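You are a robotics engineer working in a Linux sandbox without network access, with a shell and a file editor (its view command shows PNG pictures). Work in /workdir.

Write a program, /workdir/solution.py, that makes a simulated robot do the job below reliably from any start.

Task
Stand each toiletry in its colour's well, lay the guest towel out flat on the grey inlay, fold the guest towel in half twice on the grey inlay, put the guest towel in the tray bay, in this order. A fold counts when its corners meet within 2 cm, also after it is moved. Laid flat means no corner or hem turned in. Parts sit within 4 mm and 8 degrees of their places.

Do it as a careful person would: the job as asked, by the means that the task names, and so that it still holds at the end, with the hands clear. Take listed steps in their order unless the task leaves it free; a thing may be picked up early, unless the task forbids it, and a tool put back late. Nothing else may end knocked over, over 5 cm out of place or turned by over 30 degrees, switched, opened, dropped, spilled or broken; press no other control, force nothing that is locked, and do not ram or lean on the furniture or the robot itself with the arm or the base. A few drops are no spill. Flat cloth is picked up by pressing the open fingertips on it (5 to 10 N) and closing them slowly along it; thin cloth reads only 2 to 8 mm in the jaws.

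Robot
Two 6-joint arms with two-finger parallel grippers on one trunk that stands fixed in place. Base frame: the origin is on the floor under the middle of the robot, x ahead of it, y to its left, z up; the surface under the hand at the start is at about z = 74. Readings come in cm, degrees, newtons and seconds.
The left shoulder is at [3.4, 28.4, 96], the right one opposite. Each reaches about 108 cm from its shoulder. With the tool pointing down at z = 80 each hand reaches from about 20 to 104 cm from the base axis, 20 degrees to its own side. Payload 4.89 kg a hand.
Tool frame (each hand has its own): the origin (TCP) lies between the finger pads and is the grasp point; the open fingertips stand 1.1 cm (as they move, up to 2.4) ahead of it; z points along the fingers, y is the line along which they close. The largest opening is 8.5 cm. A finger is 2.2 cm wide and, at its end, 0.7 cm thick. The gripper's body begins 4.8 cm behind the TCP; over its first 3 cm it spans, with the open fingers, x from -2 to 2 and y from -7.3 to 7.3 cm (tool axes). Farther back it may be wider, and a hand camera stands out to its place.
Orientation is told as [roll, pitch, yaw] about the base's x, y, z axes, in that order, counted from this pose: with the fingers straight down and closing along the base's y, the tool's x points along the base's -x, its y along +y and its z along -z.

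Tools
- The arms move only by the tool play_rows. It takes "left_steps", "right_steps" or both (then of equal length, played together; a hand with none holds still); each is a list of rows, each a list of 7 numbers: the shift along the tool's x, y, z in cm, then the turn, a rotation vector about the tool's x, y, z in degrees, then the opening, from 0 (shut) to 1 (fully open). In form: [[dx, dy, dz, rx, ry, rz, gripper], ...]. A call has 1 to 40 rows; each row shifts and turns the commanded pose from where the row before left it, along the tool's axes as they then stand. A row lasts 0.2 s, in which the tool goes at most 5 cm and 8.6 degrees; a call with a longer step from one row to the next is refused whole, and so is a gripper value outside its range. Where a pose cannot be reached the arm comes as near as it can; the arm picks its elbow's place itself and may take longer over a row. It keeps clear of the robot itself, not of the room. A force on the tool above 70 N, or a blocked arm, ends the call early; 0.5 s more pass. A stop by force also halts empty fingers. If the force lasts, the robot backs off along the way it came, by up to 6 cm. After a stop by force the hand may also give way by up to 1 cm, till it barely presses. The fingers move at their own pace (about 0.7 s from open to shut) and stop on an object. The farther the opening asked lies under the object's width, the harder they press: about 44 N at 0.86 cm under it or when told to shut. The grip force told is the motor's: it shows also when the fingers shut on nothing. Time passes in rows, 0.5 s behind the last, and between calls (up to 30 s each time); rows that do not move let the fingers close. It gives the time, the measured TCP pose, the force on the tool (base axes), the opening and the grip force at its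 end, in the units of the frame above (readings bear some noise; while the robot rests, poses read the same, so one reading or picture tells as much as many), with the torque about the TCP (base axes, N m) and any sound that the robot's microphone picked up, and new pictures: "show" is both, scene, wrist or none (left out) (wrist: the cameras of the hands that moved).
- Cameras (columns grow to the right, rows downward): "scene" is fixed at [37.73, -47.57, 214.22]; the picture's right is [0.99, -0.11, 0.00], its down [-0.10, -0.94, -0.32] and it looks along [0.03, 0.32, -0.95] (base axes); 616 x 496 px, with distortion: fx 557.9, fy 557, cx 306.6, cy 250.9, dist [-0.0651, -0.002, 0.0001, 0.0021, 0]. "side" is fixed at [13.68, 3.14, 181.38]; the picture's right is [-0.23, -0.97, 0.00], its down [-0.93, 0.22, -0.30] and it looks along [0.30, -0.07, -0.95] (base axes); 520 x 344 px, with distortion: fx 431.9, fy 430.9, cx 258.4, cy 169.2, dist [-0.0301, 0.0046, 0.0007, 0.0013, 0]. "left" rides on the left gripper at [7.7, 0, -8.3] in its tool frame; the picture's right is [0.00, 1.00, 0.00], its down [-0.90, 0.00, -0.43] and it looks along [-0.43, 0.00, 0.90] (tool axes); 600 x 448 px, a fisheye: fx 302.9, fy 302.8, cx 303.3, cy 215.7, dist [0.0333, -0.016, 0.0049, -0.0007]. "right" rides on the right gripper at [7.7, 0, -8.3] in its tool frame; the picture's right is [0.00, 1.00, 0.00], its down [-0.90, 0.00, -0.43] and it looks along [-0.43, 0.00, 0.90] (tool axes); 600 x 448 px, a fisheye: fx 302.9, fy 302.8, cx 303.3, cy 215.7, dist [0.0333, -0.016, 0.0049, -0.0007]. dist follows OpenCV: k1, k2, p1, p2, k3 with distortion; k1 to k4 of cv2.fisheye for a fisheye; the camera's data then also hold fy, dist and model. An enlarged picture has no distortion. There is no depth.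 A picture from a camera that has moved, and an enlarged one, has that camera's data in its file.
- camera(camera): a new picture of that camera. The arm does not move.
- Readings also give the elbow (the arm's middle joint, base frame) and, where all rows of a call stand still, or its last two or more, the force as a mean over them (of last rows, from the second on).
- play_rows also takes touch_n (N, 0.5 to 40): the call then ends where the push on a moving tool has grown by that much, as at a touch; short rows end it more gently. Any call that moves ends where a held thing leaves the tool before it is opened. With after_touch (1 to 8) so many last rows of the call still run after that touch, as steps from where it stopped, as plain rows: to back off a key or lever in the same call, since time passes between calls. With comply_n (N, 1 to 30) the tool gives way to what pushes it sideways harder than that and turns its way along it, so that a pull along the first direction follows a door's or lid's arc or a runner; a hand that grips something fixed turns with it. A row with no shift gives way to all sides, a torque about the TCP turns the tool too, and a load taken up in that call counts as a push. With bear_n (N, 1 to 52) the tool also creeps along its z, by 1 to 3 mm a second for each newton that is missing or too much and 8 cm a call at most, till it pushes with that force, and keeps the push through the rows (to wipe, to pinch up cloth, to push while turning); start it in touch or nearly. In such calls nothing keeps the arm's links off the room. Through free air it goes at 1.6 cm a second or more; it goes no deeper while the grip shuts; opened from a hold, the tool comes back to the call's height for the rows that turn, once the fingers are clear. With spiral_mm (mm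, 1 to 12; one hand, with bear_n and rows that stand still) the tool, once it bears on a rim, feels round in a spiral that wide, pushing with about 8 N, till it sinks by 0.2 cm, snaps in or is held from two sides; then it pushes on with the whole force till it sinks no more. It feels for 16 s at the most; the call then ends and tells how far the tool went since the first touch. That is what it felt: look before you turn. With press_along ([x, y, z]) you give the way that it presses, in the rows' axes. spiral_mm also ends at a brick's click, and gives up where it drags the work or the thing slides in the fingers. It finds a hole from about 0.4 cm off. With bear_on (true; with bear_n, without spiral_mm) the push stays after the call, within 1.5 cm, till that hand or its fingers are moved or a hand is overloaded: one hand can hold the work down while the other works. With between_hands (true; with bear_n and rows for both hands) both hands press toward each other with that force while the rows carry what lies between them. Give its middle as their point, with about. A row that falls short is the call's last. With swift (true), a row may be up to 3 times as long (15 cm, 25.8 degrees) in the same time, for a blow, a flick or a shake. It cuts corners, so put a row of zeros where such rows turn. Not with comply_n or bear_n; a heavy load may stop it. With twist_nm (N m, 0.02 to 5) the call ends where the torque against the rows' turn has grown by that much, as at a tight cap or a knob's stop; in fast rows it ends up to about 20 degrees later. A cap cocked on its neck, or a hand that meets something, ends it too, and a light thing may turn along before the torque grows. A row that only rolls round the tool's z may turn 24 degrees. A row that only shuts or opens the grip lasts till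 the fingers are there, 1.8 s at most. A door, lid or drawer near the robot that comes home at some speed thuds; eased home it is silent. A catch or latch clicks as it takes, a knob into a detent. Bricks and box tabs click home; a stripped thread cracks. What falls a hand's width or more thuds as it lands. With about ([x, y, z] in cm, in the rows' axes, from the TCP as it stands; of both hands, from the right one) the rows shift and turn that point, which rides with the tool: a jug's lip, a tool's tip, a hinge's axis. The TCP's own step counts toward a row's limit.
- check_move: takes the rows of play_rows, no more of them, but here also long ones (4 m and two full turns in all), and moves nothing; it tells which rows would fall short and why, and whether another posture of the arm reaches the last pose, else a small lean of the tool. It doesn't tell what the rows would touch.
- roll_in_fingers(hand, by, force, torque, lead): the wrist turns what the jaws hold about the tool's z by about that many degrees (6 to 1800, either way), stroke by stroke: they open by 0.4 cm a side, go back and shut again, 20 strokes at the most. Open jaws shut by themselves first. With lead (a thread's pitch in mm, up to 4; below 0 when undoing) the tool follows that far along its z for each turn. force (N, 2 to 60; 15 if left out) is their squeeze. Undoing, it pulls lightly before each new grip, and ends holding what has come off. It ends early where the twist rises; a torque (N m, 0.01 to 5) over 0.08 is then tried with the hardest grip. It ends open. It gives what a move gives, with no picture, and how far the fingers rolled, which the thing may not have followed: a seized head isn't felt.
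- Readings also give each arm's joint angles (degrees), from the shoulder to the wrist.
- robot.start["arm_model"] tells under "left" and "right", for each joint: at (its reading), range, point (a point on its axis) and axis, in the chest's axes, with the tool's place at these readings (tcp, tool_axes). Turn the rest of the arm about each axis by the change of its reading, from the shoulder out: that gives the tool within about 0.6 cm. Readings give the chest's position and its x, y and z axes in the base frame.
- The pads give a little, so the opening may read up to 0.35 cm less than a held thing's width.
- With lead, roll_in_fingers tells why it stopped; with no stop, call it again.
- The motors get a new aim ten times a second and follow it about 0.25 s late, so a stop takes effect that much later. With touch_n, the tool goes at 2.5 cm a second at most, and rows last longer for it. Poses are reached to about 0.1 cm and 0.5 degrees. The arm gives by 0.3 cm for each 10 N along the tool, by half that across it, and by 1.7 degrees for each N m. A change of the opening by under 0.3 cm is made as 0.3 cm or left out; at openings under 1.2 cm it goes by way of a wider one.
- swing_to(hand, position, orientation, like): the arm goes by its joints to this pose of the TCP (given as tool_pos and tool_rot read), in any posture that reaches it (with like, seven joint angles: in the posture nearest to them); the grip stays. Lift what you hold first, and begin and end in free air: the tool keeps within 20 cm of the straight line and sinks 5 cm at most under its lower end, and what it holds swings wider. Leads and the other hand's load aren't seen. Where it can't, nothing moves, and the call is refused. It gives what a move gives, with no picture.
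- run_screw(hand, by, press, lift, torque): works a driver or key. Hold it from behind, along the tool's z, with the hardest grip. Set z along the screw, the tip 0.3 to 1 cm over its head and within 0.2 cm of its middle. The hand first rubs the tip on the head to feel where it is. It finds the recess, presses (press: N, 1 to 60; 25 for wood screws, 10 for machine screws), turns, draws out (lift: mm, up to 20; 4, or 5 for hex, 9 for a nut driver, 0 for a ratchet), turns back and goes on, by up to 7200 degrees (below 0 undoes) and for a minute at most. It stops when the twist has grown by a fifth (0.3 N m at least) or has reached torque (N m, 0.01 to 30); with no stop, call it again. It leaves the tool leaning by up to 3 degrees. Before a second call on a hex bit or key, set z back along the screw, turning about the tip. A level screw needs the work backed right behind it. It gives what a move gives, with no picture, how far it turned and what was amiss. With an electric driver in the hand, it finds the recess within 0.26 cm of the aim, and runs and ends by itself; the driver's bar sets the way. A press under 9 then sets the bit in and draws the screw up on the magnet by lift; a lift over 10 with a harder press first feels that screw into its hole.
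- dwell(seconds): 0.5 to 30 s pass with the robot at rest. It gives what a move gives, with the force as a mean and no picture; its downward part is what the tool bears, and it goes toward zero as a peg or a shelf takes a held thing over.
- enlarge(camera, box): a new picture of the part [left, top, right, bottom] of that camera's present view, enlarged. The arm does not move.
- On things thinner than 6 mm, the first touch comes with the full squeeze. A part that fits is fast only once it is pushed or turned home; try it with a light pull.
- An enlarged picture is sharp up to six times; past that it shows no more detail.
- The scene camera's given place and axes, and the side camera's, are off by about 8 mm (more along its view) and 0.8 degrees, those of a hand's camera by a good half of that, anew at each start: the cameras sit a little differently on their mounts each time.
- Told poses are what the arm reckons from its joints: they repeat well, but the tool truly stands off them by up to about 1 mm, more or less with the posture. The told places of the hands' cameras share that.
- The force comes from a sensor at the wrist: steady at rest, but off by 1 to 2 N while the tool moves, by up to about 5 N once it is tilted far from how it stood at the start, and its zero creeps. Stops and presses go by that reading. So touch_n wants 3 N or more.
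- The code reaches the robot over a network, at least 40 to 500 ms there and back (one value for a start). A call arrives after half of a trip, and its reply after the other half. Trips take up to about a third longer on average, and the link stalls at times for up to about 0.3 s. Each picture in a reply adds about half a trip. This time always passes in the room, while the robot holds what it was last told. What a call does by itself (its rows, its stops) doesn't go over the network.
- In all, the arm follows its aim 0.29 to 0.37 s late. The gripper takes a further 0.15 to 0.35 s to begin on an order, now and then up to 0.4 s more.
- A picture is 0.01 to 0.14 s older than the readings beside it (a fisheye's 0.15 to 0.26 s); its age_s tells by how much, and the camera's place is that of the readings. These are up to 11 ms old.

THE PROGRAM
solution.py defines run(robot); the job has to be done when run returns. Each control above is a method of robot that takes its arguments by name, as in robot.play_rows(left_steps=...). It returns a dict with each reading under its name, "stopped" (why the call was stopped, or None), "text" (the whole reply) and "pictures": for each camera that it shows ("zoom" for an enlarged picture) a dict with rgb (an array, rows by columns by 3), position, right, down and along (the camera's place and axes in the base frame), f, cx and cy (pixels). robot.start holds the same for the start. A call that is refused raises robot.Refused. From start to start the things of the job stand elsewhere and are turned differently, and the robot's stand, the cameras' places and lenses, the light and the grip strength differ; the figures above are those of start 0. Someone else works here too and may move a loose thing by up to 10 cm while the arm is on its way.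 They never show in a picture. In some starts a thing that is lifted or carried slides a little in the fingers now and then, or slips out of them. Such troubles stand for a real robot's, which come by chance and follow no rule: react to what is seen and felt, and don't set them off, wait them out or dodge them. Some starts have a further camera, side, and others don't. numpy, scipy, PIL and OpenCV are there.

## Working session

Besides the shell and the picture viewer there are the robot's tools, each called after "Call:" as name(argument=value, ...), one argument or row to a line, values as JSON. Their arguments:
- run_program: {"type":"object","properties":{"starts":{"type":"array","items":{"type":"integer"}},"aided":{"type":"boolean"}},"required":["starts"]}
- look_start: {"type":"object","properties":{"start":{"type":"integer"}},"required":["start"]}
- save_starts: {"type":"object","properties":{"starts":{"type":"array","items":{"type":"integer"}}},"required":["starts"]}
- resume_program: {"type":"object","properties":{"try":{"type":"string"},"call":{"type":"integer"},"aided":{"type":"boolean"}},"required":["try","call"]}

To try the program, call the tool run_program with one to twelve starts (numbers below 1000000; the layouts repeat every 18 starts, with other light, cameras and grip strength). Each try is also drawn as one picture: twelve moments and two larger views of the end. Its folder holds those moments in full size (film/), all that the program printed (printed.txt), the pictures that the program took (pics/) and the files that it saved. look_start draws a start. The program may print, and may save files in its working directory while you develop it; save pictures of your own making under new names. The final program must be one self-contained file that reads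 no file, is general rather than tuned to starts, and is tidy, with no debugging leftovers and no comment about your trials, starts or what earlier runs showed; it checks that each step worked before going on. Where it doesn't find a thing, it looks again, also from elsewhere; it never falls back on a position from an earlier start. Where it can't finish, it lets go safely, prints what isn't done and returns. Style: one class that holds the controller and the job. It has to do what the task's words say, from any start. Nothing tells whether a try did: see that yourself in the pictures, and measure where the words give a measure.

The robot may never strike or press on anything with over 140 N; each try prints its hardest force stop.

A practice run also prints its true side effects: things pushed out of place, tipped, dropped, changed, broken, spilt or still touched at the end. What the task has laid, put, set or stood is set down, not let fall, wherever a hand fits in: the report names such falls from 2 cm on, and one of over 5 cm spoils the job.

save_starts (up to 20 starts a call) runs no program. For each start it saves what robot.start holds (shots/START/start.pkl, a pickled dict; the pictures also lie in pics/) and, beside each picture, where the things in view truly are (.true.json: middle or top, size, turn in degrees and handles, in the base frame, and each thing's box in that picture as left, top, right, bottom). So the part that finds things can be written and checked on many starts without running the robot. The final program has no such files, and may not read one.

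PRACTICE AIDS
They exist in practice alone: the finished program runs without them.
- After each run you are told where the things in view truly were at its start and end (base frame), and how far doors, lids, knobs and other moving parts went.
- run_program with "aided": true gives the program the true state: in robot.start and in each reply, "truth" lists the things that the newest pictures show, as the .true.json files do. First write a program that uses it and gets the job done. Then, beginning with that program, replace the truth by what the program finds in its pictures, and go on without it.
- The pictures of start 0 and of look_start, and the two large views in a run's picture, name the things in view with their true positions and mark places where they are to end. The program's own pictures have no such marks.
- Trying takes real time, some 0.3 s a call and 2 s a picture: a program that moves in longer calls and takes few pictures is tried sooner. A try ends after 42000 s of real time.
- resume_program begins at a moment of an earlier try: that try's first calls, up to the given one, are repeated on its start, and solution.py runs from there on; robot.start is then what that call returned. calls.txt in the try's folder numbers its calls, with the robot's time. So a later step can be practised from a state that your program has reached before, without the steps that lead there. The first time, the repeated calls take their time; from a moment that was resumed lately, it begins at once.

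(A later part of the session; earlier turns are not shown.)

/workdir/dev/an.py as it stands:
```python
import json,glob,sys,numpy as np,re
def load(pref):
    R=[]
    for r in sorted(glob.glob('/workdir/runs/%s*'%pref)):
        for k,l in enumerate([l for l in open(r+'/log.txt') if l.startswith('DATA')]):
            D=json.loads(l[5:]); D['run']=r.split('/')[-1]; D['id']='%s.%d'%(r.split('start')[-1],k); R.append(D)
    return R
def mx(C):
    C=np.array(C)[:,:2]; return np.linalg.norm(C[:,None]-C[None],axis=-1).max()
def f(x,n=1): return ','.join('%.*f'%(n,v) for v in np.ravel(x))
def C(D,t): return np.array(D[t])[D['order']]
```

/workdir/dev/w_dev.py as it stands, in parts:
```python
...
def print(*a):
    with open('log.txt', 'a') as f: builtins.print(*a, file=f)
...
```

View /workdir/view/a.jpg

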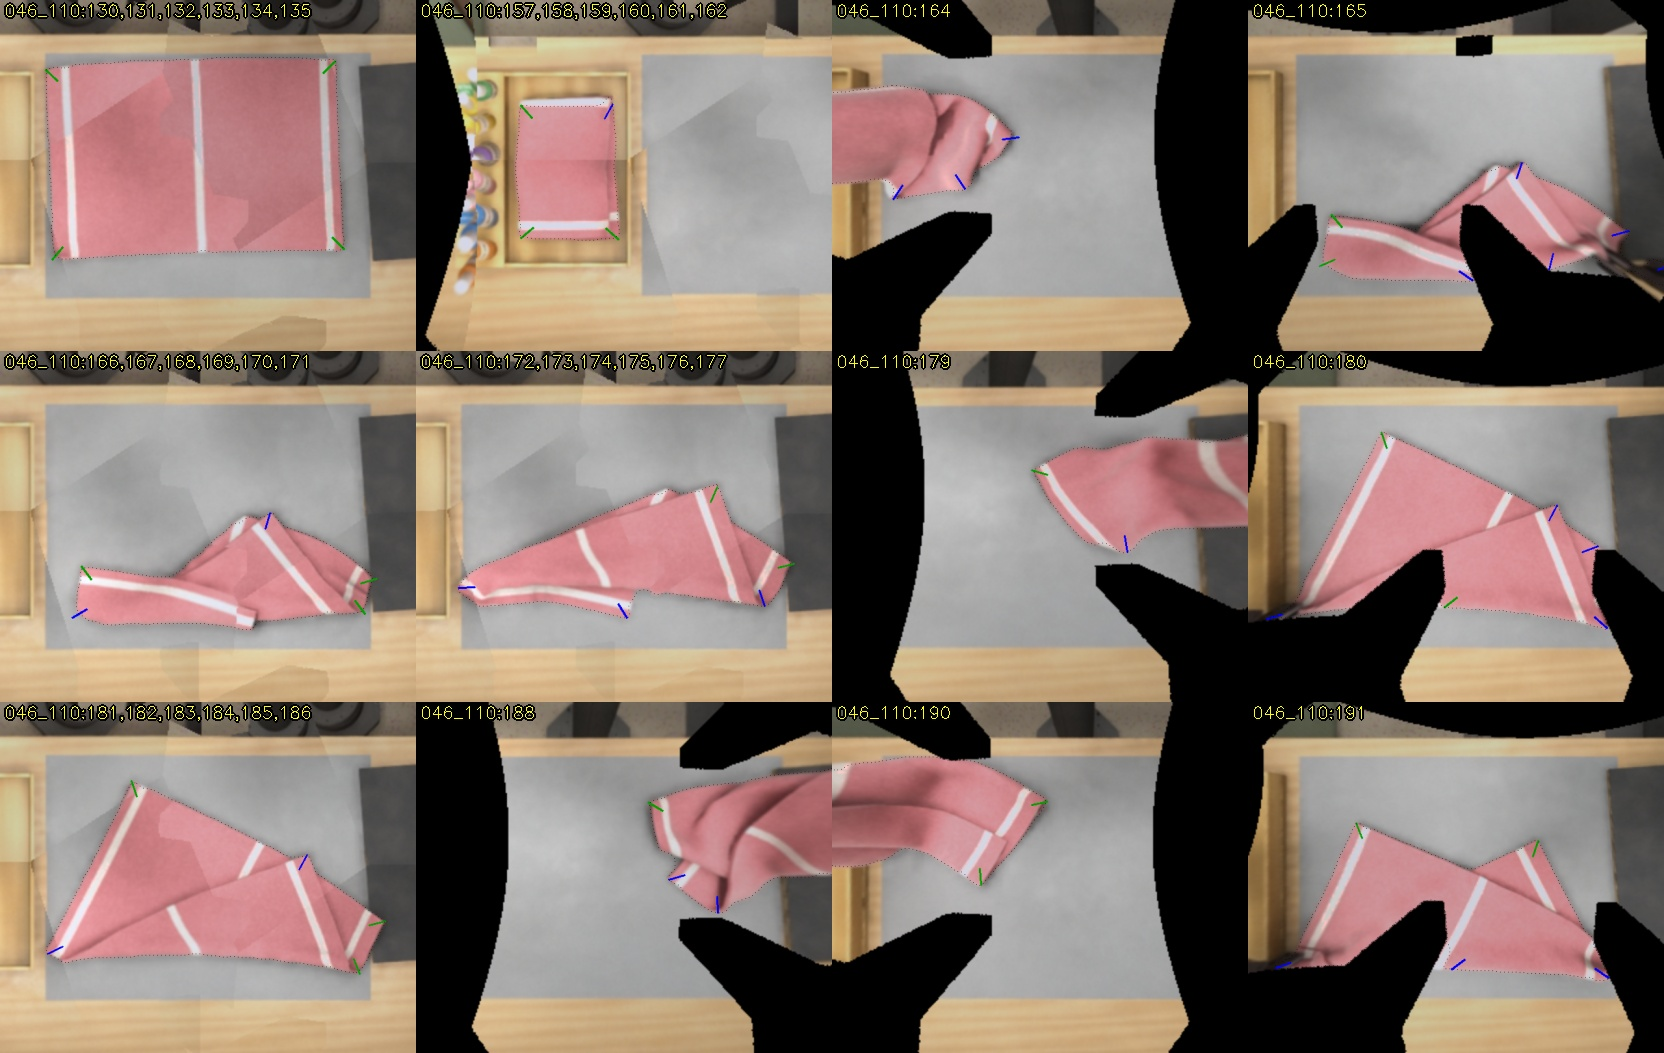

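```bash
cd /workdir/dev; cat > t_re.py <<'EOF'
import glob,re,sys,json,collections
import numpy as np
rows=[]
for r in sorted(glob.glob('/workdir/runs/0[34]*_*')):
    try: L=open(r+'/log.txt').read().splitlines()
    except: continue
    area=None;cur='';prev=None;prevkind='';w=None
    for l in L:
        if l.startswith('SEEN area'): area=int(l.split()[2])
        if 'trail_out' in l and 'unfold' in l: cur='u'
        elif 'lay_out>pinch ' in l and 'unfold' not in l and cur=='': cur='r'; a0=area
        elif 'lay_out>drag_over_edge' in l and 'unfold' not in l: w=re.findall(r' w([\d.]+)/',l)
        elif l.startswith('SQUARED') and cur:
            if cur=='r': rows.append((a0,area,l.split()[1],prevkind,r.split('/')[-1],w))
            prevkind=cur; cur=''
        elif l.startswith('DATA'): prevkind='-'
for x in sorted(rows,key=lambda x:x[0]): print(*x)
EOF
python3 t_re.py | awk '{printf "%s>%s %s %s %s %s%s | ", $1,$2,substr($3,1,1),$4,substr($5,2,2) substr($5,10), $6,$7}' | tr -d "[]'" ; echo; cat > t_m.py <<'EOF'
import glob,json
import numpy as np
for r in sorted(glob.glob('/workdir/runs/04[0-6]_*')):
    try: D=[json.loads(l[5:]) for l in open(r+'/log.txt') if l.startswith('DATA')]
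    except: continue
    D=[d for d in D if 'misses' in d]
    if len(D)>1 or '046' in r: print(r.split('/')[-1],' '.join('%s%s w%s'%(d.get('lean'),d['misses'],d['w1']) for d in D).replace(', ',','))
EOF
python3 t_m.py | cut -c1-260
```

```text
495>602 F u 46110 0.43,0.49 | 536>868 F u 3816 0.41,0.68 | 569>673 F u 4228 0.68,0.51 | 577>786 F u 46110 0.26,0.56 | 582>723 F u 4446 0.40,0.44 | 588>612 F r 4448 0.36,0.68 | 588>590 F u 46110 0.33,0.63 | 590>602 F u 4448 0.32,0.64 | 590>603 F r 46110 0.63,1.06 | 599>748 F u 4444 0.44,0.32 | 602>588 F r 4448 0.32,0.48 | 603>608 F r 46110 0.76,0.63 | 608>613 F - 46110 0.63,0.59 | 612>656 F u 4235 0.85,0.44 | 612>684 F r 4448 0.36,0.44 | 625>687 F u 46114 0.37,0.37 | 663>654 F u 4443 0.31,0.31 | 682>697 F u 4449 0.69,0.48 | 700>728 F r 4448 0.80,0.44 | 705>700 F u 4448 0.72,0.48 | 713>1125 F u 3820 0.61,0.46 | 728>1345 T r 4448 0.28,0.40 | 742>1262 F u 4451 0.48,0.44 | 744>1258 F u 4451 0.44,0.64 | 781>1292 F u 4447 0.30,0.63 | 796>1327 T u 3527 0.49,0.40 | 800>1317 F u 4232 0.32,0.43 | 806>1309 T u 4550 0.28,0.37 | 813>1286 F u 4231 0.40,0.43 | 830>1323 T u 4229 0.30,0.34 | 833>1335 T u 4550 0.47,0.40 | 848>873 F u 4234 0.48,0.41 | 852>1343 T u 4445 0.28,0.41 | 875>1335 T u 4446 0.29,0.40 | 876>1344 T u 45103 0.23,0.33 | 889>890 F u 45100 0.48,0.28 | 906>1323 F u 45108 0.32,0.45 | 910>1346 T u 45104 0.38,0.45 | 916>1345 T u 45105 0.23,0.43 | 932>1346 T u 4442 0.31,0.41 | 943>1350 T u 45101 0.36,0.40 | 952>1333 T u 45108 0.38,0.29 | 962>1332 T u 4230 0.29,0.31 | 977>1334 T u 4551 0.28,0.48 | 986>1197 F u 45104 0.28,0.63 | 1005>1347 T u 4443 0.39,0.28 | 1013>1331 T u 4230 0.29,0.39 | 1017>1322 T u 4237 0.26,0.45 | 1024>1316 F u 4234 0.30,0.33 | 1031>1346 T u 45101 0.29,0.40 | 1035>1335 T u 45105 0.27,0.39 | 1040>1330 T u 4235 0.39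,0.28 | 1077>1338 T u 4447 0.33,0.41 | 1078>1347 T u 4237 0.38,0.45 | 1100>1339 T u 4228 0.41,0.41 | 1123>1323 T u 3523 0.23,0.57 | 1125>1288 F r 3820 0.46,0.27 | 1127>1329 T u 4445 0.24,0.36 | 1145>1350 T u 4446 0.44,0.40 | 1152>1345 T u 46116 0.41,0.43 | 1154>1337 T u 4449 0.24,0.45 | 1161>1328 T u 4444 0.36,0.44 | 1163>1351 T u 45107 0.40,0.40 | 1166>1335 F u 4543 0.31,0.39 | 1170>1338 T u 45105 0.39,0.39 | 1181>1344 T u 4447 0.41,0.44 | 1185>1317 F u 4232 0.43,0.43 | 1188>1335 T u 45106 0.37,0.23 | 1192>1339 T u 4650 0.25,0.40 | 1206>1261 F r 4231 0.40,0.43 | 1212>1335 T u 4448 0.24,0.44 | 1223>1251 F - 4231 0.43,0.43 | 1237>1341 T u 4441 0.27,0.48 | 1238>1336 T u 4234 0.48,0.48 | 1242>1293 F r 4231 0.43,0.43 | 1243>1266 F u 4451 0.44,0.48 | 1245>1339 T u 3815 0.32,0.40 | 1246>1206 F r 4231 0.40,0.43 | 1248>1263 F u 4451 0.48,0.44 | 1251>1262 F r 4231 0.43,0.43 | 1251>1253 F r 4231 0.40,0.43 | 1253>1269 F r 4231 0.43,0.40 | 1254>1257 F u 4231 0.43,0.40 | 1254>1265 F r 4231 0.43,0.43 | 1255>1260 F u 4451 0.28,0.44 | 1257>1289 F r 4231 0.40,0.43 | 1257>1259 F r 4451 0.48,0.44 | 1258>1305 F - 4231 0.43,0.43 | 1258>1258 F r 4451 0.44,0.44 | 1258>1256 F r 4451 0.52,0.44 | 1258>1263 F r 4451 0.48,0.64 | 1258>1267 F r 4451 0.48,0.44 | 1258>1258 F r 4451 0.44,0.44 | 1258>1261 F r 4451 0.44,0.44 | 1258>1268 F u 4451 0.44,0.44 | 1259>1242 F u 4231 0.43,0.43 | 1259>1264 F r 4451 0.44,0.48 | 1259>1265 F r 4451 0.44,0.48 | 1259>1265 F r 4451 0.44,0.44 | 1259>1267 F r 4451 0.44,0.44 | 1259>1272 F r 4451 0.44,0.44 | 1260>1258 F r 4451 0.36,0.44 | 1261>1255 F r 4231 0.43,0.40 | 1261>1262 F r 4451 0.44,0.44 | 1261>1262 F r 4451 0.44,0.44 | 1261>1263 F - 4451 0.44,0.44 | 1261>1266 F u 4451 0.44,0.44 | 1262>1269 F r 4231 0.40,0.43 | 1262>1261 F r 4231 0.40,0.43 | 1262>1311 F u 4232 0.41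,0.41 | 1262>1262 F r 4451 0.44,0.44 | 1262>1266 F r 4451 0.44,0.44 | 1262>1264 F r 4451 0.44,0.48 | 1262>1257 F - 4451 0.44,0.48 | 1262>1265 F r 4451 0.44,0.44 | 1262>1265 F r 4451 0.48,0.44 | 1262>1268 F r 4451 0.44,0.48 | 1262>1265 F u 4451 0.44,0.44 | 1262>1264 F u 4451 0.44,0.48 | 1262>1267 F r 4451 0.44,0.44 | 1262>1263 F u 4451 0.44,0.44 | 1263>1305 F r 4231 0.43,0.43 | 1263>1264 F r 4451 0.44,0.44 | 1263>1265 F u 4451 0.44,0.48 | 1263>1259 F r 4451 0.40,0.44 | 1263>1265 F r 4451 0.40,0.44 | 1263>1259 F - 4451 0.44,0.44 | 1263>1261 F u 4451 0.44,0.48 | 1263>1264 F r 4451 0.44,0.44 | 1263>1269 F u 4451 0.48,0.44 | 1263>1266 F - 4451 0.48,0.48 | 1264>1258 F r 4451 0.44,0.44 | 1264>1262 F r 4451 0.48,0.44 | 1264>1262 F r 4451 0.44,0.44 | 1264>1267 F r 4451 0.44,0.48 | 1264>1259 F r 4451 0.44,0.44 | 1264>1259 F - 4451 0.48,0.44 | 1264>1265 F r 4451 0.48,0.44 | 1264>1264 F r 4451 0.44,0.48 | 1264>1266 F r 4451 0.44,0.44 | 1265>1272 F r 4231 0.43,0.43 | 1265>1262 F r 4451 0.44,0.44 | 1265>1255 F r 4451 0.36,0.44 | 1265>1260 F r 4451 0.44,0.44 | 1265>1266 F r 4451 0.44,0.44 | 1265>1261 F r 4451 0.48,0.44 | 1265>1264 F - 4451 0.44,0.44 | 1265>1262 F r 4451 0.44,0.44 | 1265>1270 F r 4451 0.44,0.44 | 1265>1264 F r 4451 0.44,0.48 | 1266>1262 F r 4451 0.44,0.44 | 1266>1258 F - 4451 0.44,0.44 | 1266>1265 F r 4451 0.48,0.48 | 1266>1266 F r 4451 0.44,0.48 | 1266>1263 F u 4451 0.44,0.44 | 1266>1259 F u 4451 0.44,0.44 | 1266>1264 F r 4451 0.44,0.44 | 1266>1271 F r 4451 0.44,0.44 | 1266>1265 F r 4451 0.44,0.44 | 1266>1266 F r 4451 0.44,0.48 | 1266>1266 F r 4451 0.44,0.44 | 1266>1268 F r 4451 0.44,0.44 | 1267>1266 F u 4451 0.44,0.44 | 1267>1262 F r 4451 0.48,0.44 | 1267>1266 F r 4451 0.48,0.44 | 1267>1268 F u 4451 0.44,0.48 | 1267>1269 F r 4451 0.44,0.44 | 1268>1266 F r 4451 0.44,0.48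 | 1269>1270 F r 4231 0.40,0.40 | 1269>1270 F r 4451 0.44,0.44 | 1270>1299 F u 4231 0.26,0.43 | 1270>1253 F r 4231 0.43,0.40 | 1270>1259 F r 4451 0.44,0.44 | 1270>1267 F r 4451 0.48,0.44 | 1271>1260 F r 4451 0.44,0.44 | 1272>1275 F u 4232 0.41,0.41 | 1272>1273 F u 4451 0.56,0.44 | 1272>1265 F r 4451 0.44,0.44 | 1273>1263 F r 4451 0.44,0.44 | 1275>1313 F r 4232 0.49,0.49 | 1276>1339 T u 4442 0.31,0.24 | 1276>1312 F r 4443 0.31,0.45 | 1277>1339 T r 4232 0.41,0.43 | 1278>576 F u 4443 0.39,0.45 | 1279>1290 F r 4232 0.43,0.43 | 1281>1345 T u 3815 0.52,0.40 | 1281>1279 F r 4232 0.35,0.41 | 1284>1294 F - 4232 0.41,0.43 | 1286>1254 F r 4231 0.43,0.43 | 1289>1327 F u 4229 0.42,0.42 | 1289>1262 F r 4231 0.43,0.40 | 1289>1276 F - 4443 0.31,0.39 | 1290>1263 F u 4231 0.33,0.43 | 1290>1275 F r 4231 0.43,0.43 | 1291>1335 T u 4551 0.48,0.44 | 1292>1358 T r 4447 0.44,0.59 | 1293>1290 F r 4231 0.43,0.43 | 1293>1223 F u 4231 0.40,0.43 | 1293>1343 T r 4232 0.41,0.43 | 1293>1341 T u 4447 0.41,0.44 | 1294>1341 T r 4232 0.43,0.41 | 1295>1343 T u 45102 0.23,0.44 | 1295>1339 T u 45104 0.35,0.53 | 1297>1336 T u 4236 0.31,0.39 | 1299>1251 F r 4231 0.40,0.40 | 1300>1344 T u 45105 0.43,0.43 | 1301>1337 T u 4229 0.42,0.46 | 1301>1342 T u 45102 0.39,0.32 | 1302>1328 T u 45108 0.29,0.32 | 1303>1321 F u 323 0.41,0.44 | 1304>1308 F r 4232 0.41,0.57 | 1305>1334 T r 4231 0.43,0.43 | 1305>1246 F r 4231 0.40,0.43 | 1307>1277 F r 4232 0.41,0.43 | 1307>1302 T r 4443 0.28,0.39 | 1307>1343 T - 4446 0.40,0.36 | 1308>1313 F r 4232 0.43,0.41 | 1308>1288 F r 4232 0.41,0.41 | 1308>1333 F u 4232 0.32,0.43 | 1309>1332 T u 4239 0.42,0.49 | 1309>1344 T u 45106 0.28,0.39 | 1311>1293 F r 4232 0.51,0.41 | 1311>1337 T - 4446 0.29,0.48 | 1312>1337 T u 4441 0.41,0.27 | 1312>1307 F r 4443 0.36,0.39 | 1313>1308 F r 4232 0.24,0.41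 | 1316>1340 T r 4234 0.48,0.44 | 1317>1304 F r 4232 0.43,0.41 | 1317>1307 F r 4232 0.41,0.41 | 1318>1363 F u 3818 0.36,0.43 | 1319>1330 T u 4228 0.19,0.43 | 1321>1320 T r 323 0.48,0.41 | 1322>1343 T - 4443 0.31,0.45 | 1323>1343 T u 45103 0.23,0.40 | 1323>1345 T r 45108 0.38,0.29 | 1324>1336 T u 3520 0.30,0.46 | 1324>1347 T u 4237 0.29,0.45 | 1326>1339 T u 4444 0.40,0.40 | 1327>1334 T r 4229 0.27,0.46 | 1329>1340 T u 4235 0.39,0.39 | 1330>1336 T r 3524 0.48,0.45 | 1333>1281 F r 4232 0.43,0.41 | 1334>1330 F u 3524 0.27,0.45 | 1335>1343 T u 4445 0.28,0.43 | 1335>1339 T r 4543 0.45,0.39 | 1336>1358 F r 3818 0.43,0.32 | 1338>1351 T - 4446 0.44,0.40 | 1358>1361 F r 3818 0.40,0.23 | 1359>1367 F r 3818 0.43,0.43 | 1361>1365 F r 3818 0.43,0.40 | 1362>1366 F r 3818 0.40,0.40 | 1362>1365 F r 3818 0.40,0.85 | 1363>1362 F r 3818 0.72,0.43 | 1365>1363 F r 3818 0.43,0.40 | 1366>1362 F r 3818 0.29,0.40 | 1366>1359 F r 3818 0.40,0.56 | 1367>1366 F r 3818 0.43,0.43 | 1370>1362 F r 3818 0.40,0.40 | 1370>1366 F u 3818 0.40,0.40 | 1371>1370 F u 3818 0.43,0.40 | 1371>1336 F u 3818 0.52,0.23 | 
042_start28 0[-0.78,0.07] w[0.32,0.41] -12[-1.0,-1.06] w[0.27,0.27] -12[0.34,0.4] w[0.41,0.41] 0[0.69,0.4] w[0.41,0.41] 0[0.65,0.6] w[0.41,0.41]
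042_start29 -12[0.51,0.53] w[0.46,0.57] 0[1.0,0.39] w[0.3,0.57] -12[0.71,0.49] w[0.42,0.53] -12[-0.72,0.33] w[0.34,0.46] -12[0.89,0.4] w[0.42,0.3]
042_start30 -12[0.42,2.29] w[0.31,0.47] -12[-0.68,1.07] w[0.39,0.57] -12[-0.8,1.02] w[0.36,0.44] 0[-1.27,-1.03] w[0.31,0.29] 0[-0.99,0.18] w[0.36,0.44]
042_start32 -12[0.19,0.29] w[0.35,0.41] -12[0.5,0.69] w[0.68,0.41] 0[0.39,0.84] w[0.41,0.73]
042_start34 -12[0.21,0.51] w[0.37,0.48] -12[0.71,0.76] w[0.44,0.44] 0[0.78,0.65] w[0.48,0.44] -12[0.9,0.53] w[0.33,0.44]
042_start35 -12[-1.11,-0.27] w[0.32,0.39] 0[0.01,0.54] w[0.39,0.39] -12[0.55,0.88] w[0.44,0.39] -12[0.99,-0.11] w[0.39,0.48] 0[-0.62,0.53] w[0.39,0.39] -12[0.85,0.25] w[0.39,0.39]
042_start36 -12[-0.82,0.84] w[0.23,0.31] -12[0.58,0.94] w[0.44,0.39] 0[0.39,0.18] w[0.39,0.39] -12[0.37,-0.78] w[0.57,0.36] 0[-1.78,0.1] w[0.65,0.44]
042_start37 0[0.68,0.35] w[0.38,0.48] -12[0.76,0.82] w[0.38,0.45] 0[0.31,0.81] w[0.45,0.45] 0[0.45,0.79] w[0.45,0.45] -12[0.38,0.95] w[0.38,0.45] 0[0.49,0.4] w[0.38,0.38]
042_start39 0[0.71,0.2] w[0.42,0.57] 0[0.47,0.99] w[0.27,0.46] -12[0.74,1.06] w[0.42,0.34] 0[0.77,0.21] w[0.42,0.42] -12[-0.89,0.02] w[0.19,0.42] -12[-0.01,0.85] w[0.34,0.42]
044_start40 8[-0.74,-1.17] w[0.32,0.53] 12[-0.56,-1.09] w[0.27,0.27] 12[-1.8,-1.03] w[0.68,0.27] 12[-0.76,-1.79] w[0.27,0.27] 12[-0.9,-0.92] w[0.32,0.27]
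044_start41 12[-1.0,-0.58] w[0.32,0.32] 8[0.65,0.18] w[0.32,0.41] 8[-0.51,0.16] w[0.41,0.44]
044_start42 4[-1.97,-1.44] w[0.43,0.53] 8[-0.09,0.48] w[0.41,0.43] 12[-1.22,-0.86] w[0.29,0.29] 4[0.01,0.25] w[0.36,0.41]
044_start43 12[-2.19,-1.94] w[0.76,0.36] 12[-1.6,-2.26] w[0.73,0.64] 12[-1.06,-1.01] w[0.36,0.31] 8[-0.32,0.34] w[0.36,0.39]
044_start44 4[-1.26,-0.12] w[0.4,0.44] 12[-2.18,-0.94] w[0.68,0.32] 12[-1.11,-2.0] w[0.36,0.68] 8[-0.07,0.31] w[0.68,0.44] 8[-0.03,0.28] w[0.44,0.44]
044_start45 12[-1.31,-2.67] w[0.28,0.2] 12[-0.75,-2.33] w[0.43,0.28] 12[-1.4,-2.34] w[0.28,0.28] 4[0.42,1.45] w[0.32,0.36] 12[-1.63,-0.7] w[0.36,0.28] 4[0.46,-0.17] w[0.36,0.41] 12[-1.02,-1.94] w[0.28,0.69] 4[0.11,-0.89] w[0.41,0.28]
044_start46 8[-1.14,0.21] w[0.72,0.4] 8[0.54,0.34] w[0.29,0.75] 4[-0.67,0.1] w[0.33,0.48]
044_start47 4[-1.39,-0.02] w[0.48,0.44] 4[0.16,0.14] w[0.59,0.63] 4[-1.34,0.56] w[0.44,0.37] 4[0.22,-1.48] w[0.41,0.48] 12[-0.43,0.1] w[0.63,0.44] 12[-2.47,-1.94] w[0.78,0.59] 4[-0.76,0.59] w[0.63,0.52]
044_start48 12[-1.35,-0.99] w[0.28,0.32] 4[-0.54,-0.45] w[0.36,0.44] 4[0.23,-0.66] w[0.36,0.28] 12[-0.93,-1.82] w[0.32,0.28] 12[-2.61,-2.16] w[0.72,0.6] 12[-1.49,-0.95] w[0.28,0.28] 4[-0.53,0.34] w[0.48,0.44]
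044_start49 4[1.07,0.09] w[0.39,0.51] 12[-1.62,-1.83] w[0.48,0.63] 4[-1.19,1.0] w[0.39,0.36] 8[-0.22,1.08] w[0.39,0.27] 4[-0.94,0.09] w[0.36,0.39]
046_start109 6[1.1,0.45] w[0.31,0.39] 6[0.76,0.6] w[0.39,0.35] 6[0.84,0.4] w[0.35,0.39]
046_start110 6[0.4,0.18] w[0.43,0.43] 6[0.44,0.39] w[0.4,0.49]
046_start111 6[0.58,0.2] w[0.4,0.4] 6[-0.09,-0.62] w[0.44,0.64]
046_start112 6[0.34,0.61] w[0.4,0.28]
046_start113 6[0.8,0.33] w[0.36,0.48]
046_start114 6[1.41,0.27] w[0.4,0.43] 6[0.55,0.31] w[0.53,0.4] 6[0.29,0.29] w[0.4,0.43]
046_start115 6[0.44,0.36] w[0.35,0.45]
046_start116 6[-0.65,0.38] w[0.31,0.41]
046_start117 6[1.42,0.04] w[0.29,0.41] 6[0.26,-0.35] w[0.41,0.23]
046_start50 6[-0.44,0.58] w[0.25,0.4]
```

```bash
cd /workdir/dev; cat > t_m2.py <<'EOF'
import glob,json,sys
import numpy as np
np.set_printoptions(precision=1,suppress=True,linewidth=200)
for r in sorted(glob.glob('/workdir/runs/%s_*'%sys.argv[1])):
    try: D=[json.loads(l[5:]) for l in open(r+'/log.txt') if l.startswith('DATA')]
    except: continue
    for d in D:
        if 'est2' not in d: continue
        C=np.array(d['est2']); g=np.linalg.norm(C[:,None]-C,axis=-1).max()
        print(r.split('start')[-1],d['n_two'],'miss',d['misses'],'w2',d['w2'],'top',C[1]-C[0],'in',C[2]-C[0],C[3]-C[0],'gap %.2f'%g,d['ok2'],'lag2',d['lag2'],'| w3',d.get('w3'),d.get('wend3',[0,0])[1],d.get('gap'),d.get('over'),d.get('n_bay'))
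EOF
python3 t_m2.py 046; cat an2.py | head -40
```

```text
109 145 miss [0.76, 0.6] w2 [0.62, 0.86] top [-0.1  0.3] in [-1.5  0.8] [-1.5  0.9] gap 1.74 True lag2 1.65 | w3 0.9 0.86 1.96 [0.5, 0.6] 151
109 187 miss [0.84, 0.4] w2 [0.62, 0.7] top [-0.  -0.5] in [-1.9  0.8] [-1.9 -0.1] gap 2.26 False lag2 2.05 | w3 None 0 None None None
110 106 miss [0.4, 0.18] w2 [0.69, 1.16] top [-1.2 -0.1] in [-2.3  0.4] [-2.3  0.1] gap 2.34 False lag2 1.25 | w3 None 0 None None None
110 150 miss [0.44, 0.39] w2 [0.82, 0.79] top [-0.4  0.1] in [-1.2  0.4] [-1.2  0.5] gap 1.27 True lag2 0.95 | w3 1.06 0.92 1.75 [0.38, 0.39] 156
111 105 miss [0.58, 0.2] w2 [0.6, 1.08] top [ 0.3 -0.5] in [-1.3  0.6] [-1.3 -0.3] gap 1.95 False lag2 1.85 | w3 None 0 None None None
111 169 miss [-0.09, -0.62] w2 [0.64, 0.76] top [-0.4 -0.2] in [-1.1 -0.1] [-1.1 -0.9] gap 1.37 True lag2 0.85 | w3 0.92 0.88 1.27 [0.15, -0.62] 175
112 93 miss [0.34, 0.61] w2 [0.6, 0.93] top [-0.4  0. ] in [-1.2  0.3] [-1.2  0.6] gap 1.38 True lag2 1.05 | w3 0.85 0.8 1.37 [0.32, 0.61] 99
113 120 miss [0.8, 0.33] w2 [0.84, 0.84] top [ 0.1 -0.1] in [-0.4  0.8] [-0.4  0.2] gap 0.99 True lag2 0.65 | w3 1.16 0.96 1.34 [0.89, 0.33] 126
114 143 miss [0.55, 0.31] w2 [0.81, 0.84] top [-2.2  0.5] in [-3.1  0.6] [-3.1  0.8] gap 3.20 False lag2 1.15 | w3 None 0 None None None
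114 186 miss [0.29, 0.29] w2 [0.78, 0.78] top [-0.7  0. ] in [-0.8  0.3] [-0.8  0.3] gap 0.86 True lag2 0.35 | w3 0.93 0.84 1.46 [0.26, 0.29] 192
115 101 miss [0.44, 0.36] w2 [0.77, 0.77] top [-0.2 -0.8] in [-1.3  0.4] [-1.3 -0.4] gap 1.67 True lag2 1.35 | w3 1.65 0.88 1.33 [1.21, 0.36] 107
116 98 miss [-0.65, 0.38] w2 [0.6, 0.84] top [-0.1 -0.3] in [-1.1 -0.6] [-1.1  0.1] gap 1.23 True lag2 1.15 | w3 1.73 1.13 1.35 [-0.32, 0.38] 104
117 159 miss [0.26, -0.35] w2 [0.72, 0.96] top [-0.6  0. ] in [-1.   0.3] [-1.  -0.3] gap 1.02 True lag2 0.55 | w3 0.99 0.87 1.13 [0.24, -0.35] 165
50 104 miss [-0.44, 0.58] w2 [0.81, 0.71] top [ 0.4 -0.4] in [-0.4 -0.4] [-0.4  0.2] gap 0.95 True lag2 0.95 | w3 0.93 0.87 1.25 [-0.09, 0.58] 110
from an import *
for D in load(sys.argv[1]):
    if 'order' not in D: continue
    s='%s L%s a%d w%s '%(D['id'],D.get('lays'),D['lean'],f(D.get('w1',[]),2).replace('0.','.'))
    if 'one' in D:
        c=C(D,'one'); s+='n%s f%s m%s%s'%(f((c[1]-c[0])[:2]),f((c[2]-c[3])[:2]),f(D['misses']),'' if D['ok1'] else ' X')
    if 'two' in D: s+=' |%.1f/%.1f%s'%(mx(D['two']),mx(D['est2']),'' if D['ok2'] else ' X')
    if 'bay' in D: s+=' |%.1f/%.1f%s'%(mx(D['bay']),D['gap'],'' if D['ok3'] else ' X')
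    print(s.replace('0.','.')+(' e' if D['limit']==2.6 else ''))
```

```bash
cd /workdir/dev; python3 tv.py 4 1.3 046_110:93,94,95,96,97,98:1:-24,18,-4,27 046_110:100,101,102,103,104,105:2:-24,18,-4,27 046_114:130,131,132,133,134,135:1:-24,18,-4,27 046_114:137,138,139,140,141,142:2:-24,18,-4,27 046_109:174,175,176,177,178,179:1:-24,18,-4,27 046_109:181,182,183,184,185,186:2:-24,18,-4,27 046_111:92,93,94,95,96,97:1:-24,18,-4,27 046_111:99,100,101,102,103,104:2:-24,18,-4,27; for s in 110 114; do grep ^DATA ../runs/046_start$s/log.txt | grep '"ok2": false' | cut -c90-900; done
```

```text
 92, "quad0": [[-16.63, -22.81], [13.24, -22.6], [13.29, 21.55], [-16.19, 21.44]], "w1": [0.43, 0.43], "tips1": [[-15.93, 18.74, 1.26], [11.42, 18.7, 1.16]], "wend1": [0.43, 0.43], "n_one": 99, "misses": [0.4, 0.18], "quad1": [[-16.95, 0.92], [13.01, 0.58], [13.27, 21.76], [-17.03, 21.8]], "ok1": true, "w2": [0.69, 1.16], "tips2": [[-14.39, 19.79, 2.31], [-14.39, 2.36, 2.17]], "wend2": [0.63, 1.16], "n_two": 106, "est2": [[-15.74, 21.34], [-16.99, 21.23], [-18.04, 21.75], [-18.04, 21.41]], "quad2": [[-17.29, -0.2], [-2.67, -0.37], [-2.44, 21.87], [-18.04, 21.8]], "lag2": 1.25, "ok2": false}
": 129, "quad0": [[-18.02, -21.22], [11.63, -22.6], [14.37, 21.12], [-14.89, 23.35]], "w1": [0.53, 0.4], "tips1": [[-14.96, 20.62, 1.17], [12.27, 18.51, 1.32]], "wend1": [0.53, 0.4], "n_one": 136, "misses": [0.55, 0.31], "quad1": [[-17.35, 3.1], [12.35, 0.86], [14.03, 21.4], [-16.25, 23.79]], "ok1": true, "w2": [0.81, 0.84], "tips2": [[-13.83, 21.65, 2.32], [-14.58, 4.91, 2.3]], "wend2": [0.68, 0.71], "n_two": 143, "est2": [[-14.44, 23.25], [-16.59, 23.74], [-17.54, 23.8], [-17.54, 24.06]], "quad2": [[-18.39, 2.31], [-3.81, 0.56], [-2.01, 22.73], [-17.54, 23.96]], "lag2": 1.15, "ok2": false}
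```

View /workdir/view/a.jpg

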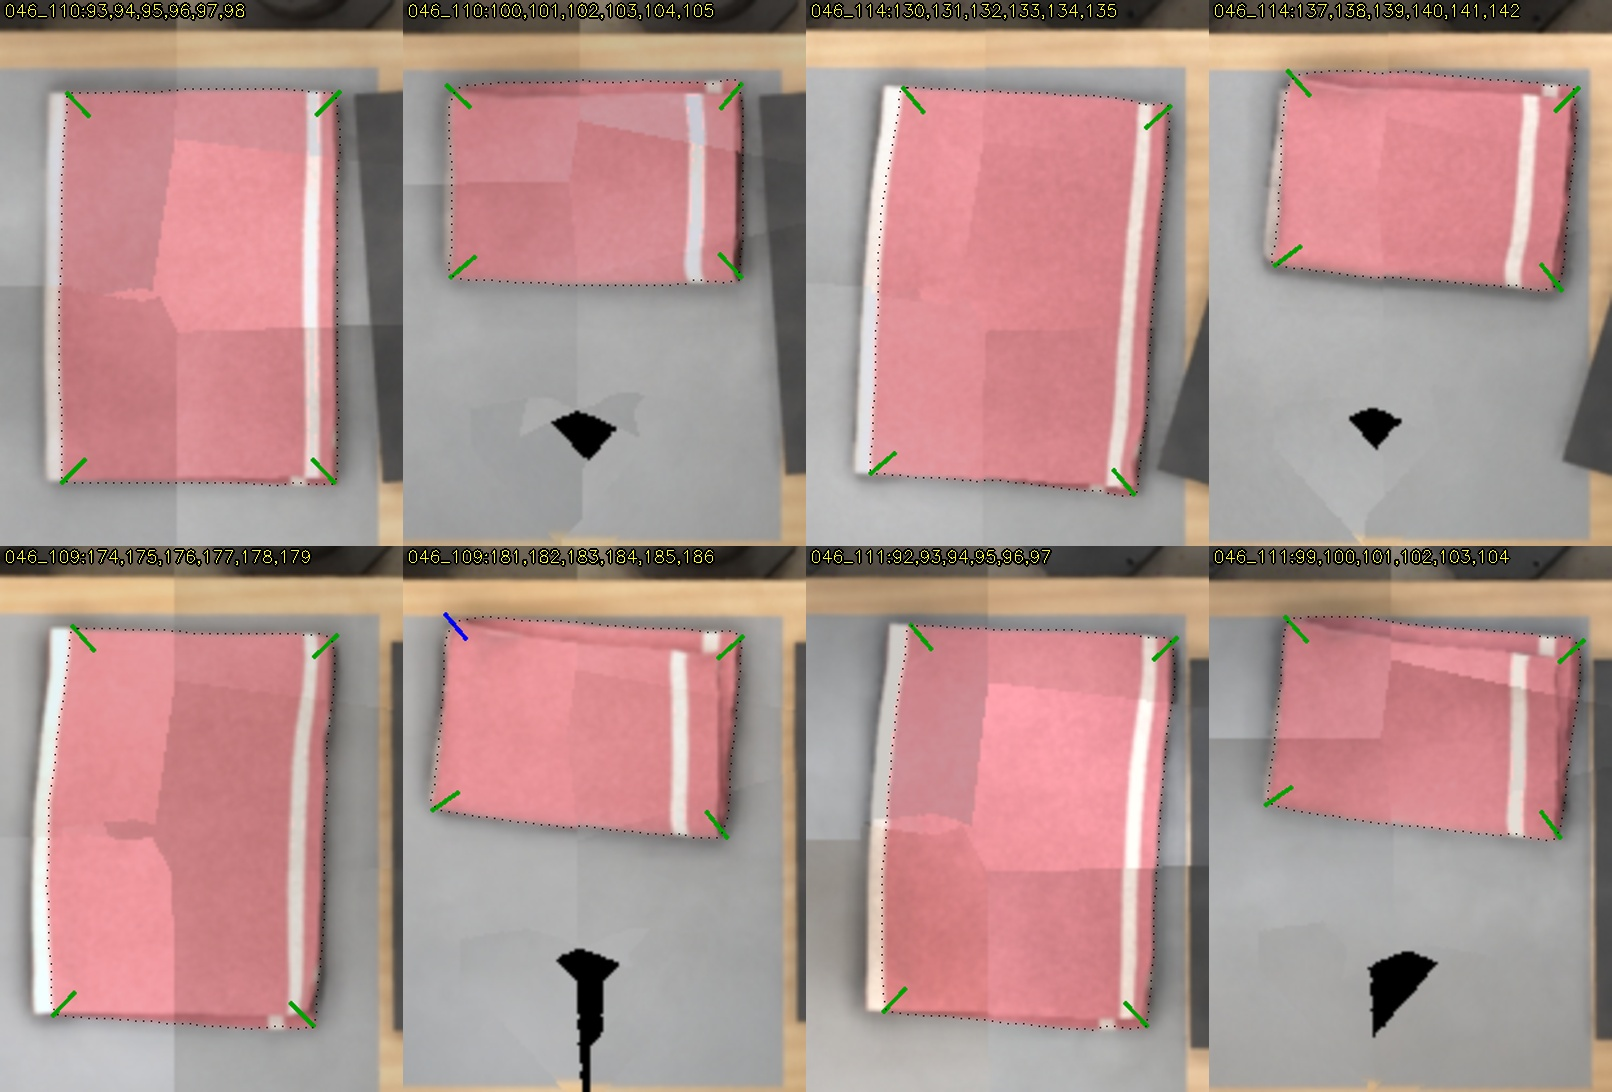

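```bash
cd /workdir/dev; cat an.py | head -30; cat > t_m3.py <<'EOF'
import glob,json,sys
import numpy as np
np.set_printoptions(precision=2,suppress=True,linewidth=200)
R=[]
for r in sorted(glob.glob('/workdir/runs/04[1-6]_*')):
    try: D=[json.loads(l[5:]) for l in open(r+'/log.txt') if l.startswith('DATA')]
    except: continue
    for d in D:
        if 'est2' not in d: continue
        C=np.array(d['est2']); q1=np.array(d['quad1']); q0=np.array(d['quad0'])
        T=np.array(d['two'])[d['order']] if 'two' in d else np.full((4,3),np.nan)
        O=np.array(d['one'])[d['order']] if 'one' in d else np.full((4,3),np.nan)
        tip=d['tips2'][0][0]
        R.append([int(r.split('/')[-1][:3]),d['w2'][0],d['wend2'][0],C[1,0]-tip,T[3,0]-tip,T[2,0]-tip,O[3,0]-O[2,0],T[0,0]-tip,T[1,0]-tip,d['lag2']])
R=np.array(R); R=R[np.argsort(R[:,1])]
print('run w wend estL4 L4 L3 farlag L1 L2 lag2 (rel. tips)')
for x in R: print(' '.join('%.2f'%v if i in (1,2) else '%.1f'%v for i,v in enumerate(x)).replace('nan','-'),end=' | ')
EOF
python3 t_m3.py
```

```text
import json,glob,sys,numpy as np,re
def load(pref):
    R=[]
    for r in sorted(glob.glob('/workdir/runs/%s*'%pref)):
        for k,l in enumerate([l for l in open(r+'/log.txt') if l.startswith('DATA')]):
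            D=json.loads(l[5:]); D['run']=r.split('/')[-1]; D['id']='%s.%d'%(r.split('start')[-1],k); R.append(D)
    return R
def mx(C):
    C=np.array(C)[:,:2]; return np.linalg.norm(C[:,None]-C[None],axis=-1).max()
def f(x,n=1): return ','.join('%.*f'%(n,v) for v in np.ravel(x))
def C(D,t): return np.array(D[t])[D['order']]
run w wend estL4 L4 L3 farlag L1 L2 lag2 (rel. tips)
44.0 0.48 0.48 -2.3 -2.3 -1.9 2.2 -1.3 -2.4 0.2 | 46.0 0.60 0.45 -1.4 - - - - - 1.1 | 46.0 0.60 0.48 -0.8 - - - - - 1.9 | 46.0 0.60 0.60 -2.2 - - - - - 1.1 | 46.0 0.62 0.55 -1.2 - - - - - 2.0 | 46.0 0.62 0.43 -1.3 - - - - - 1.6 | 46.0 0.64 0.44 -1.8 - - - - - 0.8 | 44.0 0.65 0.60 -2.4 -2.6 -2.4 1.9 -0.4 -1.9 0.3 | 44.0 0.67 0.43 -1.6 -1.5 -1.9 1.2 -1.3 -2.4 1.1 | 44.0 0.68 0.64 -2.0 -2.4 -2.5 1.6 -1.4 -2.4 0.2 | 44.0 0.68 0.59 -0.9 -1.7 -2.5 1.4 -1.9 -2.7 1.1 | 44.0 0.68 0.44 -1.8 -1.6 -2.4 1.4 -1.1 -2.1 0.8 | 46.0 0.69 0.63 -2.6 - - - - - 1.2 | 44.0 0.69 0.45 -1.8 -2.2 -2.7 0.9 -2.1 -2.5 0.8 | 44.0 0.70 0.55 -2.0 -1.6 -3.0 1.3 -1.7 -2.4 1.4 | 44.0 0.71 0.68 -1.1 -2.0 -2.4 1.8 -2.0 -2.8 1.1 | 44.0 0.72 0.44 -1.3 -1.5 -2.4 1.1 -2.2 -2.4 1.4 | 44.0 0.72 0.68 -2.1 -2.4 -2.4 2.2 -1.3 -2.4 0.3 | 46.0 0.72 0.67 -2.2 - - - - - 0.6 | 44.0 0.72 0.72 -2.0 -2.2 -3.6 0.5 -2.5 -2.4 1.9 | 44.0 0.76 0.73 -2.3 -2.7 -2.2 2.1 -1.2 -2.3 0.5 | 44.0 0.76 0.45 -0.9 -1.8 -2.5 1.1 -2.0 -2.6 1.2 | 43.0 0.76 0.65 -1.8 -2.1 -2.8 1.3 -1.7 -2.3 1.1 | 44.0 0.76 0.48 -1.7 -1.8 -2.8 1.3 -1.5 -2.4 1.1 | 44.0 0.77 0.43 -1.6 -1.4 -2.8 1.5 -1.3 -2.1 1.4 | 46.0 0.77 0.49 -1.4 - - - - - 1.4 | 46.0 0.78 0.59 -2.0 - - - - - 0.3 | 44.0 0.80 0.69 -2.4 -2.1 -3.1 1.3 -1.4 -2.3 1.1 | 44.0 0.80 0.68 -0.1 -0.7 -2.7 1.0 -1.5 -2.3 2.2 | 44.0 0.81 0.44 -1.4 -1.2 -2.8 0.9 -1.5 -2.0 1.6 | 46.0 0.81 0.68 -2.8 - - - - - 1.1 | 44.0 0.81 0.67 -2.6 -2.7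 -3.4 0.9 -1.5 -2.0 1.1 | 46.0 0.81 0.65 -1.8 - - - - - 0.9 | 46.0 0.82 0.69 -1.8 - - - - - 0.9 | 44.0 0.83 0.68 -1.5 -2.1 -3.1 1.5 -1.9 -2.9 1.4 | 46.0 0.84 0.68 -2.1 - - - - - 0.7 | 44.0 0.89 0.81 -2.2 -2.4 -2.3 1.9 -1.0 -2.2 0.6 | 
```

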